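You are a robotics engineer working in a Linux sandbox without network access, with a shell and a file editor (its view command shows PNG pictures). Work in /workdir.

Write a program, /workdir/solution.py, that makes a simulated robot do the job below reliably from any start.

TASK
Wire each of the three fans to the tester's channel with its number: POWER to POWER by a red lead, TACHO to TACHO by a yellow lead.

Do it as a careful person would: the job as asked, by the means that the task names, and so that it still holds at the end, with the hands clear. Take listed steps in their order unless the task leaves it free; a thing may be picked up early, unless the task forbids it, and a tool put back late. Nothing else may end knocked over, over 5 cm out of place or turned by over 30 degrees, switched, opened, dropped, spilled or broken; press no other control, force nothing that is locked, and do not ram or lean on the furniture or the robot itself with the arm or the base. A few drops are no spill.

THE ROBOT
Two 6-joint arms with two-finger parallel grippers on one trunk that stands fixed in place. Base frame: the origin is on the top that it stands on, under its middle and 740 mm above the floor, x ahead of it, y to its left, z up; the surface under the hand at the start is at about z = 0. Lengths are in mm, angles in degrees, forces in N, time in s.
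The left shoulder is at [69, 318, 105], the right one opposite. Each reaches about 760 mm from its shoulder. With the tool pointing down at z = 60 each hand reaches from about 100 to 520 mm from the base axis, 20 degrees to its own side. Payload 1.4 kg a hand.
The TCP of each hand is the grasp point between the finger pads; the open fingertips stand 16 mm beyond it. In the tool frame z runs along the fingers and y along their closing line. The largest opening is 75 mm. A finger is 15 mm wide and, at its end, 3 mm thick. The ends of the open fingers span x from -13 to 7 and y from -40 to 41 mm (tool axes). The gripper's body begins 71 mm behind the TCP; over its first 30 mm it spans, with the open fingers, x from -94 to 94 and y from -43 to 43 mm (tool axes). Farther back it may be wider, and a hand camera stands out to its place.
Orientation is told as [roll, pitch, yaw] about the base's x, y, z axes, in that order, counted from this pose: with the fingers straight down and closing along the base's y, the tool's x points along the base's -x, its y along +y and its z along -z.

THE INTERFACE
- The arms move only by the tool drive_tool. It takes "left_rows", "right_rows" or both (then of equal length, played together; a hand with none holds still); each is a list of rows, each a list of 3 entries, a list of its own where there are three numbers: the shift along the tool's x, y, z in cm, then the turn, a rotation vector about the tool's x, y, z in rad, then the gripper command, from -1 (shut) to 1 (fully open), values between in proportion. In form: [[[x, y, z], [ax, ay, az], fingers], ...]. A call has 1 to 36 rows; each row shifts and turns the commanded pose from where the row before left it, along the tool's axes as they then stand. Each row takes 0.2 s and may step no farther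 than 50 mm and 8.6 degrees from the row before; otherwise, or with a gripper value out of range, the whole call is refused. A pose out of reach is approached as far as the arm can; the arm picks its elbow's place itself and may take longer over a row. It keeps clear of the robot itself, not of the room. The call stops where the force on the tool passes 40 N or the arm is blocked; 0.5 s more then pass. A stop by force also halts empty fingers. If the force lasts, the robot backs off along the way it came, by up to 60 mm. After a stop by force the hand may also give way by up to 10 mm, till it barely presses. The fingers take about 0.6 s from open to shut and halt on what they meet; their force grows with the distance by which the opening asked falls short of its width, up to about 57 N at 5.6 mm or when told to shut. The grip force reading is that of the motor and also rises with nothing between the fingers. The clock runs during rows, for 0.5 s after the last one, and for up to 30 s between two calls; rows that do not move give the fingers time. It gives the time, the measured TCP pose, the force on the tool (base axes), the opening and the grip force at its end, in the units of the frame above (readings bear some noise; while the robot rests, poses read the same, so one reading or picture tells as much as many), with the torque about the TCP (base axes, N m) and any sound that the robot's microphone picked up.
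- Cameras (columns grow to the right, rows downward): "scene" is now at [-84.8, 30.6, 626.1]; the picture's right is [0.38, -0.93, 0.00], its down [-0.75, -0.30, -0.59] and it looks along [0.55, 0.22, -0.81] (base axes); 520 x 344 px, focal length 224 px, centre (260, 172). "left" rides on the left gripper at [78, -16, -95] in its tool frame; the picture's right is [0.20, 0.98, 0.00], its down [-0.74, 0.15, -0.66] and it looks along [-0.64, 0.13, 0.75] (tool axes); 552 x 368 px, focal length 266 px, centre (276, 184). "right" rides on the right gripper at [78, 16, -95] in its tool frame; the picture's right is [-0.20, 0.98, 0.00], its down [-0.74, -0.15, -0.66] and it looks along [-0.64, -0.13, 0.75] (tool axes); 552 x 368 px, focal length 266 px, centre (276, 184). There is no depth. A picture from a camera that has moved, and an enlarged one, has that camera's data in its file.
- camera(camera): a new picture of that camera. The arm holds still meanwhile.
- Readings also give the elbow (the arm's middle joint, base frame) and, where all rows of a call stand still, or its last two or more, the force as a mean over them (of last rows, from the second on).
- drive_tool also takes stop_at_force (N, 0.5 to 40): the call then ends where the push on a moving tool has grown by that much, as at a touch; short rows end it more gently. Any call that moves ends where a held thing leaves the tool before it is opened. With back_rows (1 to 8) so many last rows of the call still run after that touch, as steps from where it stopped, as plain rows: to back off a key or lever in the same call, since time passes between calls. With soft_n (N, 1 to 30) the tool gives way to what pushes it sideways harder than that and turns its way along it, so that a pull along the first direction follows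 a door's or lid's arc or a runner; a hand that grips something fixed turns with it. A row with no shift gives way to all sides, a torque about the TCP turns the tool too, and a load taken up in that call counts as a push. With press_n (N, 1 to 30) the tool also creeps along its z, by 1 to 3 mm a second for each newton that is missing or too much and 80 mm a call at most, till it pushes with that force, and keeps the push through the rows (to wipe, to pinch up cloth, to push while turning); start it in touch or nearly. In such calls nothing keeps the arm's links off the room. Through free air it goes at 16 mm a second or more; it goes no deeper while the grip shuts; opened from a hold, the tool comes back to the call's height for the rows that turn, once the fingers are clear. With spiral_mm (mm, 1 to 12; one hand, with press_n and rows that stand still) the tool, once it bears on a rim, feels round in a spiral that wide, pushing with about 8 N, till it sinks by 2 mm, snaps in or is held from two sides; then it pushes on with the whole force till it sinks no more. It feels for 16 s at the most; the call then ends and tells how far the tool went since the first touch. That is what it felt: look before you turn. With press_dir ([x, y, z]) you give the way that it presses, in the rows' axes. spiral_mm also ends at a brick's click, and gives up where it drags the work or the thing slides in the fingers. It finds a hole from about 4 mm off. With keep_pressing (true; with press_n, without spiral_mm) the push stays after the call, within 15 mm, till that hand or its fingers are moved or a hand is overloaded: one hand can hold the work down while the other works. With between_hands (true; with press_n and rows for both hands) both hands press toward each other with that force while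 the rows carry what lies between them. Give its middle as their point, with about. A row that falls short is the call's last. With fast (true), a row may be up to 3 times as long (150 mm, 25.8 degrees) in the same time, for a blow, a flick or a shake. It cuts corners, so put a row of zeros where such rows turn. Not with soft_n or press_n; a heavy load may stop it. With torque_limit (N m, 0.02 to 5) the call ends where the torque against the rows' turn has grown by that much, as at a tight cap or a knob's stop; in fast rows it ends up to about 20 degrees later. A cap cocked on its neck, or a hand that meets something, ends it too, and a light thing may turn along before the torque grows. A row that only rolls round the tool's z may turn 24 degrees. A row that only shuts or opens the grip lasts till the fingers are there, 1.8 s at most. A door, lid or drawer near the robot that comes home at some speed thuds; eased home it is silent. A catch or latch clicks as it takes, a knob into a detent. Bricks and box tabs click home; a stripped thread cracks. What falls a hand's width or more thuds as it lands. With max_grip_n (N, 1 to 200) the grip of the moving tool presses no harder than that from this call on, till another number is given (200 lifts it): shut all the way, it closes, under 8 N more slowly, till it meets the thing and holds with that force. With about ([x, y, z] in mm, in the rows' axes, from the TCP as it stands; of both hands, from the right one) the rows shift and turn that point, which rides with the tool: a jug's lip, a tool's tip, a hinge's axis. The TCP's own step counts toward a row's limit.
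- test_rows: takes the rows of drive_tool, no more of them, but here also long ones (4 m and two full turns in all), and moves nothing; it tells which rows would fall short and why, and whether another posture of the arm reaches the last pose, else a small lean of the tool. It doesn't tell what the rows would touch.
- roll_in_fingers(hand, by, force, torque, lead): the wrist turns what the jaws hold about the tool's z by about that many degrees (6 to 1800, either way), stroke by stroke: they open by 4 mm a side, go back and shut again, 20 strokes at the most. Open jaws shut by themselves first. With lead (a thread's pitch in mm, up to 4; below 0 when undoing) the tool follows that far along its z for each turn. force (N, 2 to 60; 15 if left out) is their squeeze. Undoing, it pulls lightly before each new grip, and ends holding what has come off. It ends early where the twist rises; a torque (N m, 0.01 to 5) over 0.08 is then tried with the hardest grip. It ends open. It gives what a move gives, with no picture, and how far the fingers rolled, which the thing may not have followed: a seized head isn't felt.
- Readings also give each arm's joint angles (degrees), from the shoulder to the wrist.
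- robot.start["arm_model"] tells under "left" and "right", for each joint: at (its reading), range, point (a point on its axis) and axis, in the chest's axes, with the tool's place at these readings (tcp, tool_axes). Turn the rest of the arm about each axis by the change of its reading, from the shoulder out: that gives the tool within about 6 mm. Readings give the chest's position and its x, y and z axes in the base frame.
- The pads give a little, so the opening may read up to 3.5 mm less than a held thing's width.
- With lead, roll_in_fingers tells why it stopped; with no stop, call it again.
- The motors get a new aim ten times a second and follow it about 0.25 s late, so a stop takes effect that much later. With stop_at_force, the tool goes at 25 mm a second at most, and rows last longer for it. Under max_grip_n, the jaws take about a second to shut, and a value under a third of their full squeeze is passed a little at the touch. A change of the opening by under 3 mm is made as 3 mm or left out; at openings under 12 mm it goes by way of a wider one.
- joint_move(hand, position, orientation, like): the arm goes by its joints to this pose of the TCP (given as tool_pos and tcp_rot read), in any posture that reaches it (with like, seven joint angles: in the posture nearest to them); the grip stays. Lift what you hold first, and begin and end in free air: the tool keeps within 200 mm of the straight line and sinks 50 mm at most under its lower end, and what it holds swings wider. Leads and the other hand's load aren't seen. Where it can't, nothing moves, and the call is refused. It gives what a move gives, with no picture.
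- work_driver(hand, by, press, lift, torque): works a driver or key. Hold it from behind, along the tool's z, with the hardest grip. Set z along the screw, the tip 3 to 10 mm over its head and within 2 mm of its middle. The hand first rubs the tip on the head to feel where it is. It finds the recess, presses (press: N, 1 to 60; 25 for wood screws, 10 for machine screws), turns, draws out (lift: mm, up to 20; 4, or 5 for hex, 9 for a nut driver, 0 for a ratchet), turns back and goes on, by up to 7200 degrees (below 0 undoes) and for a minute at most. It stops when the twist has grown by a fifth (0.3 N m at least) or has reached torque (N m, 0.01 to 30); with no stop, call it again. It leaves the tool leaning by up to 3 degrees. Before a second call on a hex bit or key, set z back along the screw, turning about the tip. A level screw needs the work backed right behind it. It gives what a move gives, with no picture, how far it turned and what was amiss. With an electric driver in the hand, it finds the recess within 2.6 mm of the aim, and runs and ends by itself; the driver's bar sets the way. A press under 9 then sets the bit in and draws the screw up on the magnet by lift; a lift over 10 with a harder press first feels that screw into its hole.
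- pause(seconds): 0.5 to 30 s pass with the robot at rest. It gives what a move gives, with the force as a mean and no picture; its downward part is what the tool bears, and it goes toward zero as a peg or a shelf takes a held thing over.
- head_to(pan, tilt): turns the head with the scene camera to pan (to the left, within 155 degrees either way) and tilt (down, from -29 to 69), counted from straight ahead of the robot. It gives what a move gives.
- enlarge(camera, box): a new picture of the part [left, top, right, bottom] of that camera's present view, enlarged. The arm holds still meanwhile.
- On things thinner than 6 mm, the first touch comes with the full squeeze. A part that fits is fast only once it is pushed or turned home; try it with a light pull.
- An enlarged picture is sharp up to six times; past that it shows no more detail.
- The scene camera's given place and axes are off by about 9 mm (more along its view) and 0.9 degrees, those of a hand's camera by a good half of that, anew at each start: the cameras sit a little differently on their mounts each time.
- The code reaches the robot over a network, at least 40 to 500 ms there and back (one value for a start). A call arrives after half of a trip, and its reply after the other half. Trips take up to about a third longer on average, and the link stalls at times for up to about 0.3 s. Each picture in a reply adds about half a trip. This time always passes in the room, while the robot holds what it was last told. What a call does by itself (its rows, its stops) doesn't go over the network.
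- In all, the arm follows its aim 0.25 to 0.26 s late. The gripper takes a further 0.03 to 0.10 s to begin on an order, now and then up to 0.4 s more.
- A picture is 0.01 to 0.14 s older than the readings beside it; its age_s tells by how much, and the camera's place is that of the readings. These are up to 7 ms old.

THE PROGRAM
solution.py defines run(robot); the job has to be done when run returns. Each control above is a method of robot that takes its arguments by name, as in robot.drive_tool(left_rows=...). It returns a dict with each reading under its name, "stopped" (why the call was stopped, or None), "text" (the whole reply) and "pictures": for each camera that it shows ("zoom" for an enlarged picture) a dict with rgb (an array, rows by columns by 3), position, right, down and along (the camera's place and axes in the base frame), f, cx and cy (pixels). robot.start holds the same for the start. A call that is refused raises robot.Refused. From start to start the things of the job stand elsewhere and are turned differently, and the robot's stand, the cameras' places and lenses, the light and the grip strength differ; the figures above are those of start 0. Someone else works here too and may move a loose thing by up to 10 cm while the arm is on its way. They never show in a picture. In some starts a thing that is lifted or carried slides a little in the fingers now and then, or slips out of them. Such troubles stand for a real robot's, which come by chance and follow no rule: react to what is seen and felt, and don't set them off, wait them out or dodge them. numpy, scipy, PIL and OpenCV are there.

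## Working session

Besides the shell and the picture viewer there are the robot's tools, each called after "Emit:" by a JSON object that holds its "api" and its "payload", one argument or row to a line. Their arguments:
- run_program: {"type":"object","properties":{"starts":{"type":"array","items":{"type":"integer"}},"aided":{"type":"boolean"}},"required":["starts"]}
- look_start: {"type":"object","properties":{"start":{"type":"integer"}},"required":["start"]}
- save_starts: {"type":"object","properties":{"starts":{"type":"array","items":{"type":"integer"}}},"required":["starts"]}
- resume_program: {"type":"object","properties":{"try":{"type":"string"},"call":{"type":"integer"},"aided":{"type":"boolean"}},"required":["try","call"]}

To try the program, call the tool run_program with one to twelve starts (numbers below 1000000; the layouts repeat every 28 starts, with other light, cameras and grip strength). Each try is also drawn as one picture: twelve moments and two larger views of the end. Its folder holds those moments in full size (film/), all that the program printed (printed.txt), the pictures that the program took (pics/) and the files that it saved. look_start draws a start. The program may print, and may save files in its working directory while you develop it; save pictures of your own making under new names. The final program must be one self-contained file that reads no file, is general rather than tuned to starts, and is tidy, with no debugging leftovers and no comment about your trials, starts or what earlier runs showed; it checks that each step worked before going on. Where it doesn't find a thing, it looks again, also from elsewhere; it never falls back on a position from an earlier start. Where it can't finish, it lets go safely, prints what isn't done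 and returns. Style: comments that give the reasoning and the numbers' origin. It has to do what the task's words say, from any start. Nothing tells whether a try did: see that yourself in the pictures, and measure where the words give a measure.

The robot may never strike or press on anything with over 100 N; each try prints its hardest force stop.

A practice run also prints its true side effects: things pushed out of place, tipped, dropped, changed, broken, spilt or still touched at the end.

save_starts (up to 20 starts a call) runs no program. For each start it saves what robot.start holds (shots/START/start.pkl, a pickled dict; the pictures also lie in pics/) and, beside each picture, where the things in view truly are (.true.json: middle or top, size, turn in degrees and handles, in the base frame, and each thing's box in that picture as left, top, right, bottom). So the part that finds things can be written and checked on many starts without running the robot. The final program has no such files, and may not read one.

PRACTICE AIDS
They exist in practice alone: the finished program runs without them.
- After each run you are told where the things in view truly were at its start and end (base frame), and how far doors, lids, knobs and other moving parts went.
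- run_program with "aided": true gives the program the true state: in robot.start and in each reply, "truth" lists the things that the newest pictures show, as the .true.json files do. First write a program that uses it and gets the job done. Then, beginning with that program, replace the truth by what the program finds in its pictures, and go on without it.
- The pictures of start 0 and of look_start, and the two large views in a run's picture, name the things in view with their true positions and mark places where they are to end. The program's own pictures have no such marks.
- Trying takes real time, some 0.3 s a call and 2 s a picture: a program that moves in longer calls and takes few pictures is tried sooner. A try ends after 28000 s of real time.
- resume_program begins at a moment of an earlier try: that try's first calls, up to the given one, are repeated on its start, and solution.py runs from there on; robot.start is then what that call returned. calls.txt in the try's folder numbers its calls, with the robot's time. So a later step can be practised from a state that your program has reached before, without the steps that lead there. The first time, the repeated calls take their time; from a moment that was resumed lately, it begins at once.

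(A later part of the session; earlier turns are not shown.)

```bash
cd /workdir; sed -n 1400,1760p solution.py
```

```text
def aloft(arm, point, height):
    """The pose in which the lead hangs down over that point. That high, the wrist only reaches with the hand tilted."""
    bearing, distance = heading(point - arm.base), np.linalg.norm((point - arm.base)[:2])
    # The cord arches out by some 50 mm before it hangs. The wrist is up to 150 mm behind, and has to keep its reach.
    place = np.r_[arm.base[:2], height] + turn(Z * bearing) @ X * max(distance - 50, 160 + LEAST_REACH)
    return reaching(arm, place, (45, 55, 65, 75))


def draw_out(arm, picker, lead, neighbours):
    """Lift the whole lead off the bench, and let its other end down where the picker will get at it easily.

    Dragged along the mat, a lead would sweep the others with it. Lowered beyond the reach of its tether, its free end
    is afterwards drawn toward the jack by a few centimetres, which lays it flat with its pin pointing outward.
    """
    jack, side = lead.jacks[0], lead.side

    def beyond(direction, distance):
        return (JACKS[jack] + turn(Z * direction) @ X * distance) * [1, 1, 0] + Z * BODY_WIDTH / 2

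    def cost(direction):
        q = arm.joints_for(aloft(arm, beyond(direction, 300), 230))
        tried = sum(abs(direction - before) < 12 for before in lead.drawn)  # what has led nowhere isn't repeated
        return (unfitness(picker, beyond(direction, 250), direction, neighbours) + abs(abs(direction) - 120) / 3
                + 4 * max(40 - arm.room(q).solid, 0) + 60 * tried)

    direction = min(side * np.arange(85, 141, 5), key=cost)
    if arm.held:
        lead.drawn.append(direction)
    x, y, _ = arm.here.p
    arm.travel(aloft(arm, np.array([min(x, 240), side * max(side * y, 280), 0]), 370), 0.6)
    arm.travel(aloft(arm, beyond(direction, 310), 370), 0.6)
    arm.travel(aloft(arm, beyond(direction, 290), 220), 0.4)


def cord_pose(point, axes):
    """With the pads' ends round that point of a cord, and the lowest corner of the fingers on the mat."""
    pose = Pose(point - axes @ [1, 0, 14], axes)
    return pose.shifted(-Z * pose(FINGER_ENDS * [1, 0.2, 1])[:, 2].min())


def plan_tow(arm, ends, tried):
    """A lead whose plugs are hard to get at is fetched by its cord. Returns the cost, the point and the tool's axes."""
    options = []
    attitudes = list(itertools.product(range(-45, 46, 15), range(-20, 41, 10), range(-20, 21, 10), (0, 180)))
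    for plug, behind in itertools.product(ends, (35, 60, 85, 110)):  # that far, the stiff cord still runs straight
        point = plug.pose(-Z * (BODY_LENGTH + RELIEF_LENGTH + behind)) * [1, 1, 0] + CORD_RADIUS * Z
        doubt = behind / 10 + 10 * sum(np.linalg.norm(point - before) < 12 for before in tried)
        for skew, tilt, lean, sense in attitudes:
            axes = turn(Z * (heading(plug.axis) + sense + skew)) @ turn(X * lean) @ tool_axes(0, tilt)
            options.append((doubt + skew ** 2 / 100 + lean ** 2 / 20 + (tilt + 20) ** 2 / 200, point, axes))
    best = (np.inf, None, None)
    for cost, point, axes in sorted(options, key=lambda option: option[0]):
        if cost > best[0]:
            break
        q = arm.joints_for(cord_pose(point, axes))
        travel = min(slack(q), slack(arm.joints_for(cord_pose(point, axes).shifted(30 * Z))))
        if travel > 3 and support(point) == 0:
            room = arm.room(q, PICK_OPENING)
            if room.solid > 3:
                cost += 3 * max(15 - travel, 0) + 3 * max(18 - room.solid, 0) + max(-room.cords, 0) / 1.5
                best = min(best, (cost, point, axes), key=lambda option: option[0])
    return best


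def take_cord(arm, colour, point, axes):
    """Close in on the nearest middle of a cord, looking afresh at each stop, and lift it."""
    arm.opening = PICK_OPENING + 10
    arm.travel(cord_pose(point, axes).shifted(35 * Z))
    for height in (15, 12, -7):  # below zero, so that the soft arm surely has its fingertips on the mat
        view = arm.look(point, 130)
        depth = cv2.distanceTransform(view.mask[colour].astype(np.uint8), cv2.DIST_L2, 3) / view.scale(point)
        ridge = (depth > 0.6 * CORD_RADIUS) & (cv2.dilate(depth, np.ones((31, 31))) < 4)  # no plug's body nearby
        middles = view.on_plane(np.argwhere(ridge)[:, ::-1], CORD_RADIUS)
        off = np.linalg.norm(middles - point, axis=1)
        if off.min(initial=np.inf) > 30:
            raise Trouble(f"the {colour} cord isn't where it was expected")
        point = middles[np.linalg.norm(middles - middles[off.argmin()], axis=1) < 4].mean(0)
        arm.opening = PICK_OPENING
        arm.correct(cord_pose(point, axes).shifted(height * Z), step=8)
    arm.correct(cord_pose(point, axes).shifted(-5 * Z), step=8)
    arm.grip(0, force=30)
    arm.go(arm.target.shifted(45 * Z), step=12)
    if not EMPTY_JAWS < arm.reading("width") < 12:
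        raise Trouble(f"missed the {colour} cord")


def put_down(arm, side):
    """Let go of a cord, low over the open mat. Its plugs land up to 100 mm away, and should stay out of the lane."""
    place = np.array([10, side * 255, 45])
    arm.travel(reaching(arm, place, (0, 15, 30)), 0.5)
    arm.grip(PICK_OPENING)
    arm.go(arm.target.shifted(60 * Z))


def lay_down(arm, colour, side, anchor, neighbours):
    """Put the held plug on the open mat, turned for a good grip. anchor is the jack of its other end, if it has one."""
    pitch = pitch_of(arm.held)
    tilt = np.clip(pitch - 90 * np.sign(pitch), -28, 35)  # the plug as level as the hand's body allows
    corners = np.vstack([arm.held(BODY_SHAPE), arm.held([Z * PIN[colour]]), [FINGERTIP]])
    lowest = (corners @ tool_axes(0, tilt).T)[:, 2].min()
    options = []
    for place in plane_grid((-40, 215), (141, 306), BODY_WIDTH / 2, 30).reshape(-1, 3) * [1, side, 1]:
        stretch = 0 if anchor is None else max(np.linalg.norm((place - anchor)[:2]) - TETHER + 20, 0)
        outward = side * 120 if anchor is None else heading(place - anchor)
        for direction in range(0, 360, 15):
            axes = tool_axes(direction + 180 * (pitch > 0), tilt)
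            pose = Pose(np.r_[(place - axes @ arm.held(MIDDLE))[:2], 2 - lowest], axes)
            q = arm.joints_for(pose)
            if slack(q) > 2 and arm.room(q, PICK_OPENING).solid > 10:
                bend = abs(wrap(direction - outward))  # an anchored cord that is bent far springs its plug back
                cost = (3 * stretch + bend / 5 + (anchor is not None) * max(bend - 60, 0) + 4 * max(8 - slack(q), 0)
                        + abs(abs(place[1]) - 275) / 5 + abs(place[0] - 20) / 10
                        + unfitness(arm, place, direction, neighbours))
                options.append([cost, pose, lying(place, direction)])
    if not options:
        raise Trouble("no place to lay the plug")
    for _ in range(3):  # look before letting go: on a cord, the plug would lie askew and be gripped together with it
        chosen = min(options, key=lambda option: option[0])
        _, pose, laid = chosen
        arm.travel(pose.shifted(45 * Z), 0.6)
        view = arm.look()
        hide_fingers(view, arm.here, BODY_WIDTH, 3)
        held = (arm.here @ arm.held)(np.vstack([BODY_SHAPE, RELIEF_SHAPE]))
        view.hidden |= silhouette(view, held, 3 * view.scale(arm.here.p))
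        clutter = (view.mask["red"] | view.mask["yellow"]) & ~view.hidden
        for option in options:
            option[0] += 300 * sample(clutter, view.project(option[2](FOOTPRINT))).mean()
        if chosen[0] < min(option[0] for option in options) + 15:
            break
    arm.correct(pose, step=8)
    arm.grip(PICK_OPENING)
    arm.held = None
    arm.go(arm.target.shifted(50 * Z), step=12)
    return Plug(colour, laid, 0.0)


# ---------------------------------------------------------------------------------------------------------------------
# Standing a plug up, and plugging it in
# ---------------------------------------------------------------------------------------------------------------------

WALL_X = STATION_BOXES[0, 1, 0]  # the tester's wall that faces the fans
BESIDE_PLUG = 26.0  # an opening that frees a seated plug and leaves its neighbour, 48 mm away, untouched
PUSH = 25  # toward the firm end of the 6 to 30 N that a push fit takes, and well short of the arm's stop at 40


def at(point, place, tilt):
    """The hand's pose, facing the fans, that brings this point of the tool to that place."""
    return Pose(place - tool_axes(0, tilt) @ point, tool_axes(0, tilt))


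def wall_site(arm, side):
    """The outermost place at the wall where the hand fits between the seated plugs."""
    def room(site):
        return min(arm.room(arm.joints_for(at(FINGERTIP, site + [12, 0, 45], 30)), BODY_WIDTH).solid, 3)

    return max((np.array([WALL_X, side * y, 0]) for y in (140, 100, 50, 0)), key=room)


def stand_up(arm, colour, side):
    """Swing the held plug in line with the fingers.

    Its pin is set against the wall at half height. With the grip eased, the fingertips move up to the wall's top edge,
    and the hand tilts back till the wall lies along the plug. The tester is screwed down, and a light push is enough.
    """
    pitch, tip, site = pitch_of(arm.held), arm.held(Z * PIN[colour]), wall_site(arm, side)
    first, last = np.clip(pitch - 35, 15, 38), np.clip(-4 - 0.4 * (pitch - 62), -10, -4)  # the hand's tilts
    while slack(arm.joints_for(at(FINGERTIP, site + [-25, 0, 40], last))) < 3 and last < 10:
        last += 2
    start = at(tip, site + [5, 0, 22], first)
    # Come in along the lane, so that the cord trails behind; but from above where wired cords may cross the lane.
    if abs(site[1]) > 120 and abs(arm.here.p[1]) > 155 and arm.here.p[2] < 150:
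        arm.travel(start.shifted([5, side * 90, 35]), 0.6)
    arm.travel(start.shifted([5, 0, 35]), 0.6)
    arm.orient()
    if arm.here(tip)[0] < WALL_X + 6:
        arm.correct(start.shifted([5, 0, 35]), step=8)
    arm.correct(start, step=8)
    arm.grip(0, force=2)
    if pitch - first > 42:  # a pin that is nearly level would rise over the wall before it touched
        arm.correct(start.shifted([-11, 0, 3]), step=4)
    for tilt, gap in ((first - 4, 9), ((first + last) / 2, 4), (last, 0)):
        goal = at(FINGERTIP, site + [gap, 0, 41], tilt)
        for _ in range(5):
            arm.correct(goal.shifted(-3 * X), step=4)
            short, lag = arm.here.offset_to(goal), arm.target.offset_to(arm.here)
            # The soft arm pushes by how far it lags its aim; 42 mm keeps that under some 20 N.
            if (short[0] > -2 - gap / 3 and abs(short[2]) < 4 + gap) or lag[0] > 42:
                break
    arm.grip(0, force=60)
    arm.go(arm.here.shifted(8 * X), Pose(arm.here.p + [22, 0, 45], tool_axes(0, 20)), step=8)
    arm.held = Pose([-1, 0, 29], turn(Y * 25))  # what this should leave, as a first guess for the fit
    find_hold(arm, colour)


def insertion_pose(arm, jack, yaw, gap):
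    """With the held plug upright, and its pin's tip that far above the jack."""
    return Pose(JACKS[jack] + Z * (PIN[jack[2]] + gap), tool_axes(yaw)) @ arm.held.inverse()


def plan_insertion(arm, jack, outward):
    """The hand's best yaw (the pins are round), or None if the plug can't be pushed home as it is held.

    At a fan's jack the camera is over the lane, where the cords wired before arch up to its height. So the hand is
    turned outward: at 30 degrees the camera passes some 50 mm beside them, and can't get hooked under one.
    """
    best, liked = (-np.inf, None), -outward * np.sign(JACKS[jack][1]) * (jack[0] == "fan")
    for yaw in range(-90, 91, 10):
        home, above = (arm.joints_for(insertion_pose(arm, jack, yaw, gap)) for gap in (-PIN[jack[2]], 20))
        travel, room = min(slack(home), slack(above)), arm.room(home, BODY_WIDTH)
        if travel > 2 and room.solid > -0.5:
            best = max(best, (min(travel, 12) + min(room.solid, 14) - abs(yaw - liked) / 12, yaw))
    stands_out = arm.held.inverse()(FINGERTIP)[2] < 0  # or the fingertips would meet the panel first
    upright = 0 < pitch_of(arm.held) < UPRIGHT + 4
    return best[1] if stands_out and upright and arm.reading("width") < PLUG_ALONE else None


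def press(arm, poses, **options):
    """Push along the held plug through these poses. Returns whether it snapped in."""
    snaps, along = arm.rig.snaps, arm.held.R[:, 2].tolist()
    if arm.drive(poses, press_n=PUSH, press_dir=along, **options):
        # The arm is still sprung. A stop by force relaxes it, and sets the commanded pose to the measured one.
        arm.drive([arm.aim.shifted(arm.aim.R @ along * depth) for depth in range(1, 7)], stop_at_force=0.5)
    arm.aim = arm.read
    arm.orient(12)
    return arm.rig.snaps > snaps


def rock(arm, colour):
    """Push on while leaning the plug round its pin's tip by a few degrees, which frees one that is canted."""
    tip = Pose(arm.held(Z * PIN[colour]), arm.held.R)
    circle = [[3 * np.sin(a), 3 * np.cos(a)] for a in np.linspace(0, 2 * np.pi, 19)]
    leans = [[0, a] for a in (0, 0, 0, 1, 2, 3, 4, 4)] + circle + [[0, 2]] * 2
    return press(arm, [arm.aim @ tip @ Pose(0 * Z, turn([*lean, 0])) @ tip.inverse() for lean in leans])


def insert(arm, jack, yaw, sidestep):
    """One go at pushing the held plug home. Returns whether it has gone in and been let go.

    With a sidestep, the pin comes in low from that side, to sweep away a cord that may be lying across the jack.
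    """
    colour = jack[2]

    def pin():
        return (arm.here @ arm.held)(Z * PIN[colour]) - JACKS[jack]

    def above(gap, aside=0):
        return insertion_pose(arm, jack, yaw, gap).shifted(aside * Y)

    arm.grip(0, force=60)
    arm.travel(above(30, sidestep), 0.6)
    arm.orient()
    arm.correct(above(16, sidestep))
    measure_hold(arm, colour, 3)
    if sidestep:
        for gap, aside in ((3, sidestep), (1.5, sidestep), (1.5, -sidestep / 2)):
            arm.orient(12)
            arm.correct(above(gap, aside))
    # Look and correct till the pin is over the hole, as closely as the joints' friction allows; then set it in.
    for gap in (2.5 if sidestep else 5, 2.5, 2.5, 2.5, 2.5, 2.5):
        arm.orient(12)
        lean = np.degrees(np.linalg.norm((arm.here @ arm.held).R[:2, 2]))
        if np.linalg.norm(pin()[:2]) < 0.8 and lean < 1.5 and pin()[2] < 4.5:
            break
        arm.correct(above(gap))
    for _ in range(3):
        arm.correct(above(-2.5))
        arm.orient(12)
        if pin()[2] < 0.5 and np.linalg.norm(pin()[:2]) < 1.2:
            break
    at_once = press(arm, [arm.aim] * 10, spiral_mm=4)
    # The yellow plug's long pin may cant and catch at the detent. If the short red one stalls, a cord is in the way.
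    caught = colour == "yellow" and np.linalg.norm(pin()[:2]) < 2 - min(pin()[2], 0) / 2
    snapped = at_once or (caught and rock(arm, colour))
    if snapped and pin()[2] + PIN[colour] < HOME:  # it may also snap with a cord pinched under it
        release(arm, jack, yaw)
        if not at_once:  # the hard push may have slid it in the fingers, which would make it seem deeper than it is
            verify(arm, [jack])
        return True
    pull_out(arm)
    return False


def pull_out(arm):
    pops = arm.rig.pops
    arm.go(arm.target.shifted(45 * Z), step=4)
    arm.rig.pops = max(pops, arm.rig.pops - 1)  # the held plug's own pop is no news


def way_out(arm, pose):
    """Two stops on the way up from a seated plug: backward, out from under its cord, as far as the robot allows."""
    back = unit(pose.R[:, 0] * [1, 1, 0])
    ways = [(pose.shifted(12 * share * back + 25 * Z), pose.shifted(45 * share * back + 70 * Z))
            for share in (1, 0.5, 0)]
    return max(ways, key=lambda way: min(12, *(arm.room(arm.joints_for(stop)).robot for stop in way)))


def release(arm, jack, yaw):
    arm.held = None
    arm.rig.seated[jack] = yaw
    arm.grip(BESIDE_PLUG)
    arm.go(*way_out(arm, arm.target), step=12)


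def unplug(arm, jack):
    """Take a plug out of its jack by its body, with the grip with which it went in."""
    rig, hold = arm.rig, nominal_hold(20)
    goal = Pose(JACKS[jack] + Z * (rig.proud.get(jack, 0) + 1), tool_axes(rig.seated[jack])) @ hold.inverse()
    arm.opening = BESIDE_PLUG
    near, far = way_out(arm, goal)
    arm.travel(far)
    for pose in (near, goal, goal):
        arm.orient()
        arm.correct(pose, step=8)
    arm.grip(0, force=60)
    if not arm.holds(11):
        arm.grip(BESIDE_PLUG)
        arm.go(near, far, step=12)
        raise Trouble(f"missed the plug in {name_of(jack)}")
    del rig.seated[jack]
    rig.proud.pop(jack, None)
    arm.held = hold
    pull_out(arm)


# ---------------------------------------------------------------------------------------------------------------------
# The job
# ---------------------------------------------------------------------------------------------------------------------

def unlike_a_lead(a, b):
    """0 for two plugs that lie as those of an untouched lead do: in a U, side by side and 48 mm apart."""
    gap = a.p - b.p
    return abs(np.linalg.norm(gap) - 48) / 5 + np.linalg.norm(a.axis - b.axis) * 6 + abs(gap @ a.axis) / 5


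def pair_up(plugs, limit=8):
    pairs = []
    for a, b in sorted(itertools.combinations(plugs, 2), key=lambda pair: unlike_a_lead(*pair)):
        if a.colour == b.colour and unlike_a_lead(a, b) < limit and not any(a in pair or b in pair for pair in pairs):
            pairs.append((a, b))
    return pairs


def recognise(leads, plugs):
    """Which of the plugs belong to these leads? Returns the ends of each as they lie now, and the plugs left over.

    An end may have been shoved a little by a passing cord, or be out of sight; or someone has moved the whole lead.
    """
    def change(old, new):
        return 7 if new is None else np.linalg.norm(old.p - new.p) / 10 + 2 * np.linalg.norm(old.axis - new.axis)

    def cost(ends, now):
        shoved = sum(map(change, ends, now))
        moved = 3 + unlike_a_lead(*now) + shoved / 10 if len(now) == 2 and None not in now else np.inf
        return min(shoved, moved)

    found, rest = [], list(plugs)
    for lead in leads:
        near = [plug for plug in rest if plug.colour == lead.colour and np.linalg.norm(plug.p - lead.ends[0].p) < 200]
        now = min(itertools.permutations(near + [None] * 2, len(lead.ends)), key=lambda now: cost(lead.ends, now))
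        found.append([new or old for old, new in zip(lead.ends, now)])
```

```bash
cd /workdir; sed -n 1760,2060p solution.py
```

```text
        found.append([new or old for old, new in zip(lead.ends, now)])
        rest = [plug for plug in rest if plug not in now]
    return found, rest


class Missing(Trouble):
    """No part of a lead was found."""


class Lead:
    """One of the six connections. Only one lead is in work at a time, so that no two ends can be mixed up."""

    def __init__(self, channel, colour):
        self.channel, self.colour = channel, colour
        self.jacks = [(row, channel, colour) for row in ("fan", "tester")]
        self.side = np.sign(JACKS[self.jacks[0]][1])  # where its loose end is kept
        self.ends = []  # its plugs, while it waits untouched
        self.last_seen = []  # where to look first for a plug that has been handled
        self.drawn = []  # the directions in which it has been drawn out
        self.towed = []  # the places where its cord has been reached for


class Job:
    def __init__(self, robot):
        self.rig = Rig(robot)
        self.leads = [Lead(channel, colour) for channel in (1, 2, 3) for colour in PIN]
        self.waiting = []  # leads that have been found, in the order in which they are to be wired
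        self.unseen = []  # jacks whose plugs have snapped in, but couldn't be inspected
        self.arm = None  # the one nearer to the station: it reaches all jacks, and does all but fetch a far lead
        self.active = None  # the one that isn't parked

    def begin(self):
        """Raise both hands, and find the station; the head looks round if it isn't in view."""
        rig = self.rig
        picture = rig.robot.start["pictures"]["scene"]
        for arm in rig.arms.values():
            arm.through([arm.joints - [0, 15, 0, 0, 0, 0]])
        for pan in (0, 35, -35, 70, -70, None):
            rig.station = find_station(View(picture, picture_pose(picture)))
            if rig.station:
                break
            if pan is None:
                raise Trouble("can't find the tester and the fans")
            rig.call("head_to", pan=pan, tilt=55)
            picture = rig.call("camera", camera="scene")["pictures"]["scene"]
        self.arm, self.active = sorted(rig.arms.values(), key=lambda arm: np.linalg.norm(arm.base))

    def use(self, arm):
        """Park the other arm. At its first use, an arm finds its camera's place, and its own by a look at the jacks."""
        if self.active is not arm:
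            self.active.fold()
            self.active = arm
        if not arm.sightings:
            arm.calibrate()
            discs, tried = np.array(list(JACKS.values())) + 10 * Z, []
            while not arm.sightings:
                if len(tried) >= 4:
                    raise Trouble("the hand's camera can't make out the jacks")
                go_and_look(arm, discs, np.ones(len(discs)), tried)

    # ----- How things stand

    def empty(self, lead):
        """Its jacks that have no plug fully home."""
        return [jack for jack in lead.jacks if jack not in self.rig.seated or jack in self.rig.proud]

    def anchor(self, lead):
        return next((JACKS[jack] for jack in lead.jacks if jack in self.rig.seated), None)

    @property
    def spares(self):
        return [plug for lead in self.waiting for plug in lead.ends]

    @property
    def out_of_time(self):
        return self.rig.reply["clock"] > 7000  # several times what the whole job takes

    # ----- Finding the leads

    def share_out(self, side):
        """Find the leads on one side of the station, and give each a channel of that side or the middle one."""
        untouched = sorted((lead for lead in self.leads if len(self.empty(lead)) == 2),
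                           key=lambda lead: side * lead.channel)
        if not untouched:
            return

        def own(plugs):
            return [plug for plug in plugs if plug.p[1] * side > 0]

        def enough(plugs, views):  # half of the six leads lie on each side
            return views >= 2 and len(pair_up(own(plugs))) >= min(len(untouched), 3)

        points = places((-150, 110), (400, 400)) * [1, side, 1]
        plugs = own(survey(self.arm, points, 1.0 * (points[:, 2] < 10), PIN, enough))
        stock = pair_up(plugs, 30)
        stock += [(plug,) for plug in plugs if plug.quality > 0.8 and not any(plug in pair for pair in stock)]
        del stock[3:]  # more than that would be a plug that has been counted twice
        for colour in PIN:
            found = sorted((ends for ends in stock if ends[0].colour == colour), key=lambda ends: -ends[0].p[0])
            for lead, ends in zip((lead for lead in untouched if lead.colour == colour), found):
                lead.ends, lead.side = list(ends), np.sign(2 - lead.channel) or side
                self.waiting.append(lead)
        self.waiting.sort(key=lambda lead: abs(JACKS[lead.jacks[0]][1]))

    def find_loose(self, lead):
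        """The loose plugs of the lead in work: those of its colour that no waiting lead accounts for."""
        anchor, side = self.anchor(lead), lead.side
        centre = np.array([100, side * 260]) if anchor is None else anchor[:2]
        # Where to look: within a cord's length, rather on its own side, rather on the mat, and first where it was.
        points = places((-220, -420), (420, 420))
        weights = 0.01 + ((np.linalg.norm(points[:, :2] - centre, axis=1) < 330)
                          * np.where(points[:, 1] * side > 60, 1, 0.1) * np.where(points[:, 2] < 20, 1, 0.3))
        for plug in lead.last_seen:
            weights += 20 * (np.linalg.norm(points - plug.p, axis=1) < 50)

        def loose(plugs):
            rest = [plug for plug in recognise(self.waiting, plugs)[1] if plug.colour == lead.colour]
            twins = [] if anchor is None else sum(pair_up(rest, 5), ())  # an untouched lead that isn't on the list
            return [plug for plug in rest
                    if plug not in twins and np.linalg.norm(plug.p[:2] - centre) < 370 and plug.p[1] * side > -170]

        least = 2 if any(other.colour == lead.colour for other in self.waiting) else 1  # a second view, against mix-ups
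        plugs = survey(self.arm, points, weights, [lead.colour], lambda plugs, views: views >= least and loose(plugs))
        found = loose(plugs)
        for other, ends in zip(self.waiting, recognise(self.waiting, plugs)[0]):
            other.ends = ends
        if not found:
            raise (Missing if anchor is None else Trouble)(f"can't find a loose end of the {lead.colour} lead")
        if anchor is None:
            return found
        return [min(found, key=lambda plug: np.linalg.norm(plug.p - [30, side * 260, 0]) / 500 - plug.quality)]

    # ----- Getting a plug into the hand

    def others(self, plug, ends):
        return self.spares + [end for end in ends if end is not plug]

    def easiest(self, ends):
        """The end with the cheapest grip, and that cost."""
        costs = [plan_grasp(self.arm, plug, self.others(plug, ends))[0] + plug.p[0] / 50 for plug in ends]
        return ends[int(np.argmin(costs))], min(costs)

    def tow(self, lead, ends):
        """Fetch the lead by its cord, with either arm. Returns whether that was possible."""
        plans = {arm: plan_tow(arm, ends, lead.towed) for arm in self.rig.arms.values()}
        arm = min(plans, key=lambda arm: plans[arm][0] + 15 * (arm is not self.arm))
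        _, point, axes = plans[arm]
        if point is None:
            return False
        lead.towed.append(point)
        self.use(arm)
        take_cord(arm, lead.colour, point, axes)
        lead.last_seen = []
        draw_out(arm, self.arm, lead, self.spares)
        put_down(arm, lead.side)
        self.use(self.arm)
        return True

    def take(self, lead, another_way):
        """Get one of the lead's plugs into the hand: a loose one, or else one out of its jack, to begin anew.

        another_way breaks a run of failures: a free lead is then towed though it needn't be, or picked up though it
        had better be towed; a plugged one is taken out.
        """
        arm, proud, ends, lead.ends = self.arm, self.rig.proud, lead.ends, []
        plugged = sorted((jack for jack in lead.jacks if jack in self.rig.seated), key=lambda jack: jack not in proud)
        if not plugged or not (another_way or plugged[0] in proud):
            lead.last_seen = ends = ends or self.find_loose(lead)
            plug, cost = self.easiest(ends)
            awkward = cost > 85  # cramped, and in need of a regrip
            if not plugged and (awkward != another_way or cost == np.inf) and self.tow(lead, ends):
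                lead.last_seen = ends = self.find_loose(lead)
                plug, cost = self.easiest(ends)
            if not plugged or cost < np.inf:
                pick(arm, plug, self.others(plug, ends))
                lead.last_seen = []
                if not plugged:
                    self.hang_free(lead)
                return
        unplug(arm, plugged[0])
        self.hang_free(lead)
        if another_way and len(plugged) == 2:
            self.lay_down(lead)
            unplug(arm, plugged[1])
            self.hang_free(lead)

    def hang_free(self, lead):
        """Lift the held end till the cord hangs clear of everything, which undoes its loops and snags."""
        arm, anchor, lead.last_seen = self.arm, self.anchor(lead), []
        if anchor is None:
            draw_out(arm, arm, lead, self.spares)
        else:
            arm.travel(aloft(arm, anchor, 330), 0.6)
        measure_hold(arm, lead.colour, 3)
        if anchor is None and pitch_of(arm.held) <= UPRIGHT:  # come down by the wall anyway, to lay the free end flat
            arm.travel(at(FINGERTIP, wall_site(arm, lead.side) + [25, 0, 85], 20), 0.6)

    def lay_down(self, lead):
        lead.last_seen = [lay_down(self.active, lead.colour, lead.side, self.anchor(lead), self.spares)]

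    def let_go(self, lead):
        """After a setback: set down what the hand holds, as gently as can still be done, and open it."""
        arm = self.active
        with contextlib.suppress(*SETBACKS):
            if arm.holds(EMPTY_JAWS):
                arm.grip(0, force=30)
            arm.travel(arm.here.shifted(30 * Z), 0.5)
            if arm.held and arm.holds(9):
                self.lay_down(lead)
        with contextlib.suppress(*SETBACKS):
            if arm.holds(EMPTY_JAWS):
                put_down(arm, lead.side)
        arm.held = None
        arm.grip(PICK_OPENING)

    # ----- Wiring

    def seat(self, lead):
        """Put the held plug into the lead's next jack, or lay it down for a better grip. Returns whether it is home."""
        arm, jack = self.arm, self.empty(lead)[0]
        # The second go has another view of the discs, in case the first one misled; the last two sweep the jack clear.
        for attempt, (outward, sidestep) in enumerate(((30, 0), (10, 0), (30, -20), (30, 20))):
            for _ in range(2):
                if UPRIGHT < pitch_of(arm.held) < 110:
                    stand_up(arm, lead.colour, lead.side)
            yaw = plan_insertion(arm, jack, outward)
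            if yaw is None:
                self.lay_down(lead)
                return False
            if insert(arm, jack, yaw, sidestep * lead.side):
                return jack not in self.empty(lead)
            if not measure_hold(arm, lead.colour, 15) or attempt == 1:  # its own cord may be in the way
                self.hang_free(lead)
        raise Trouble(f"the plug doesn't go into {name_of(jack)}")

    def wire(self, lead):
        """Plug both ends in; after seven failures in a row the lead is left for the next round."""
        failures = 0
        for _ in range(14):
            if not self.empty(lead) or failures >= 7 or self.out_of_time:
                break
            try:
                self.use(self.arm)
                self.take(lead, another_way=failures % 3 == 2)
                failures = 0 if self.seat(lead) else failures + 1
            except SETBACKS as trouble:
                print(f"{lead.colour} lead {lead.channel}: {trouble}")
                failures += 4 if isinstance(trouble, Missing) else 1
                self.let_go(lead)
            if self.rig.pops:
                self.inspect()

    def inspect(self):
        self.unseen = list(self.rig.seated)
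        self.use(self.arm)
        self.rig.pops = 0
        self.unseen = verify(self.arm, self.unseen)

    def mend(self):
        """Finish the leads that are half done or have a plug standing proud, before another loose end lies about."""
        for lead in self.leads:
            if self.anchor(lead) is not None:
                self.wire(lead)

    def work_on(self, side):
        self.use(self.arm)
        self.waiting = []
        self.share_out(side)
        self.mend()
        while self.waiting:
            self.wire(self.waiting.pop(0))
            self.mend()

    def do(self):
        """Both sides, an inspection, and the hand drawn clear; again while something is amiss."""
        self.begin()
        for _ in range(4):
            smooth = True
            for step in (lambda: self.work_on(1), lambda: self.work_on(-1), self.inspect, lambda: self.active.fold()):
                try:
                    step()
                except SETBACKS as trouble:
                    smooth = False
                    print(trouble)
            if self.out_of_time or (smooth and not self.rig.pops and not any(map(self.empty, self.leads))):
                break

    def report(self):
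        empty = [jack for lead in self.leads for jack in self.empty(lead)]
        print("Not done: " + ", ".join(map(name_of, empty)) if empty else "All twelve plugs have snapped home.")
        if self.unseen:
            print("Couldn't be inspected: " + ", ".join(map(name_of, self.unseen)))


def run(robot):
    job = Job(robot)
    try:
        job.do()
    except SETBACKS as trouble:
        print(trouble)
    job.report()
```

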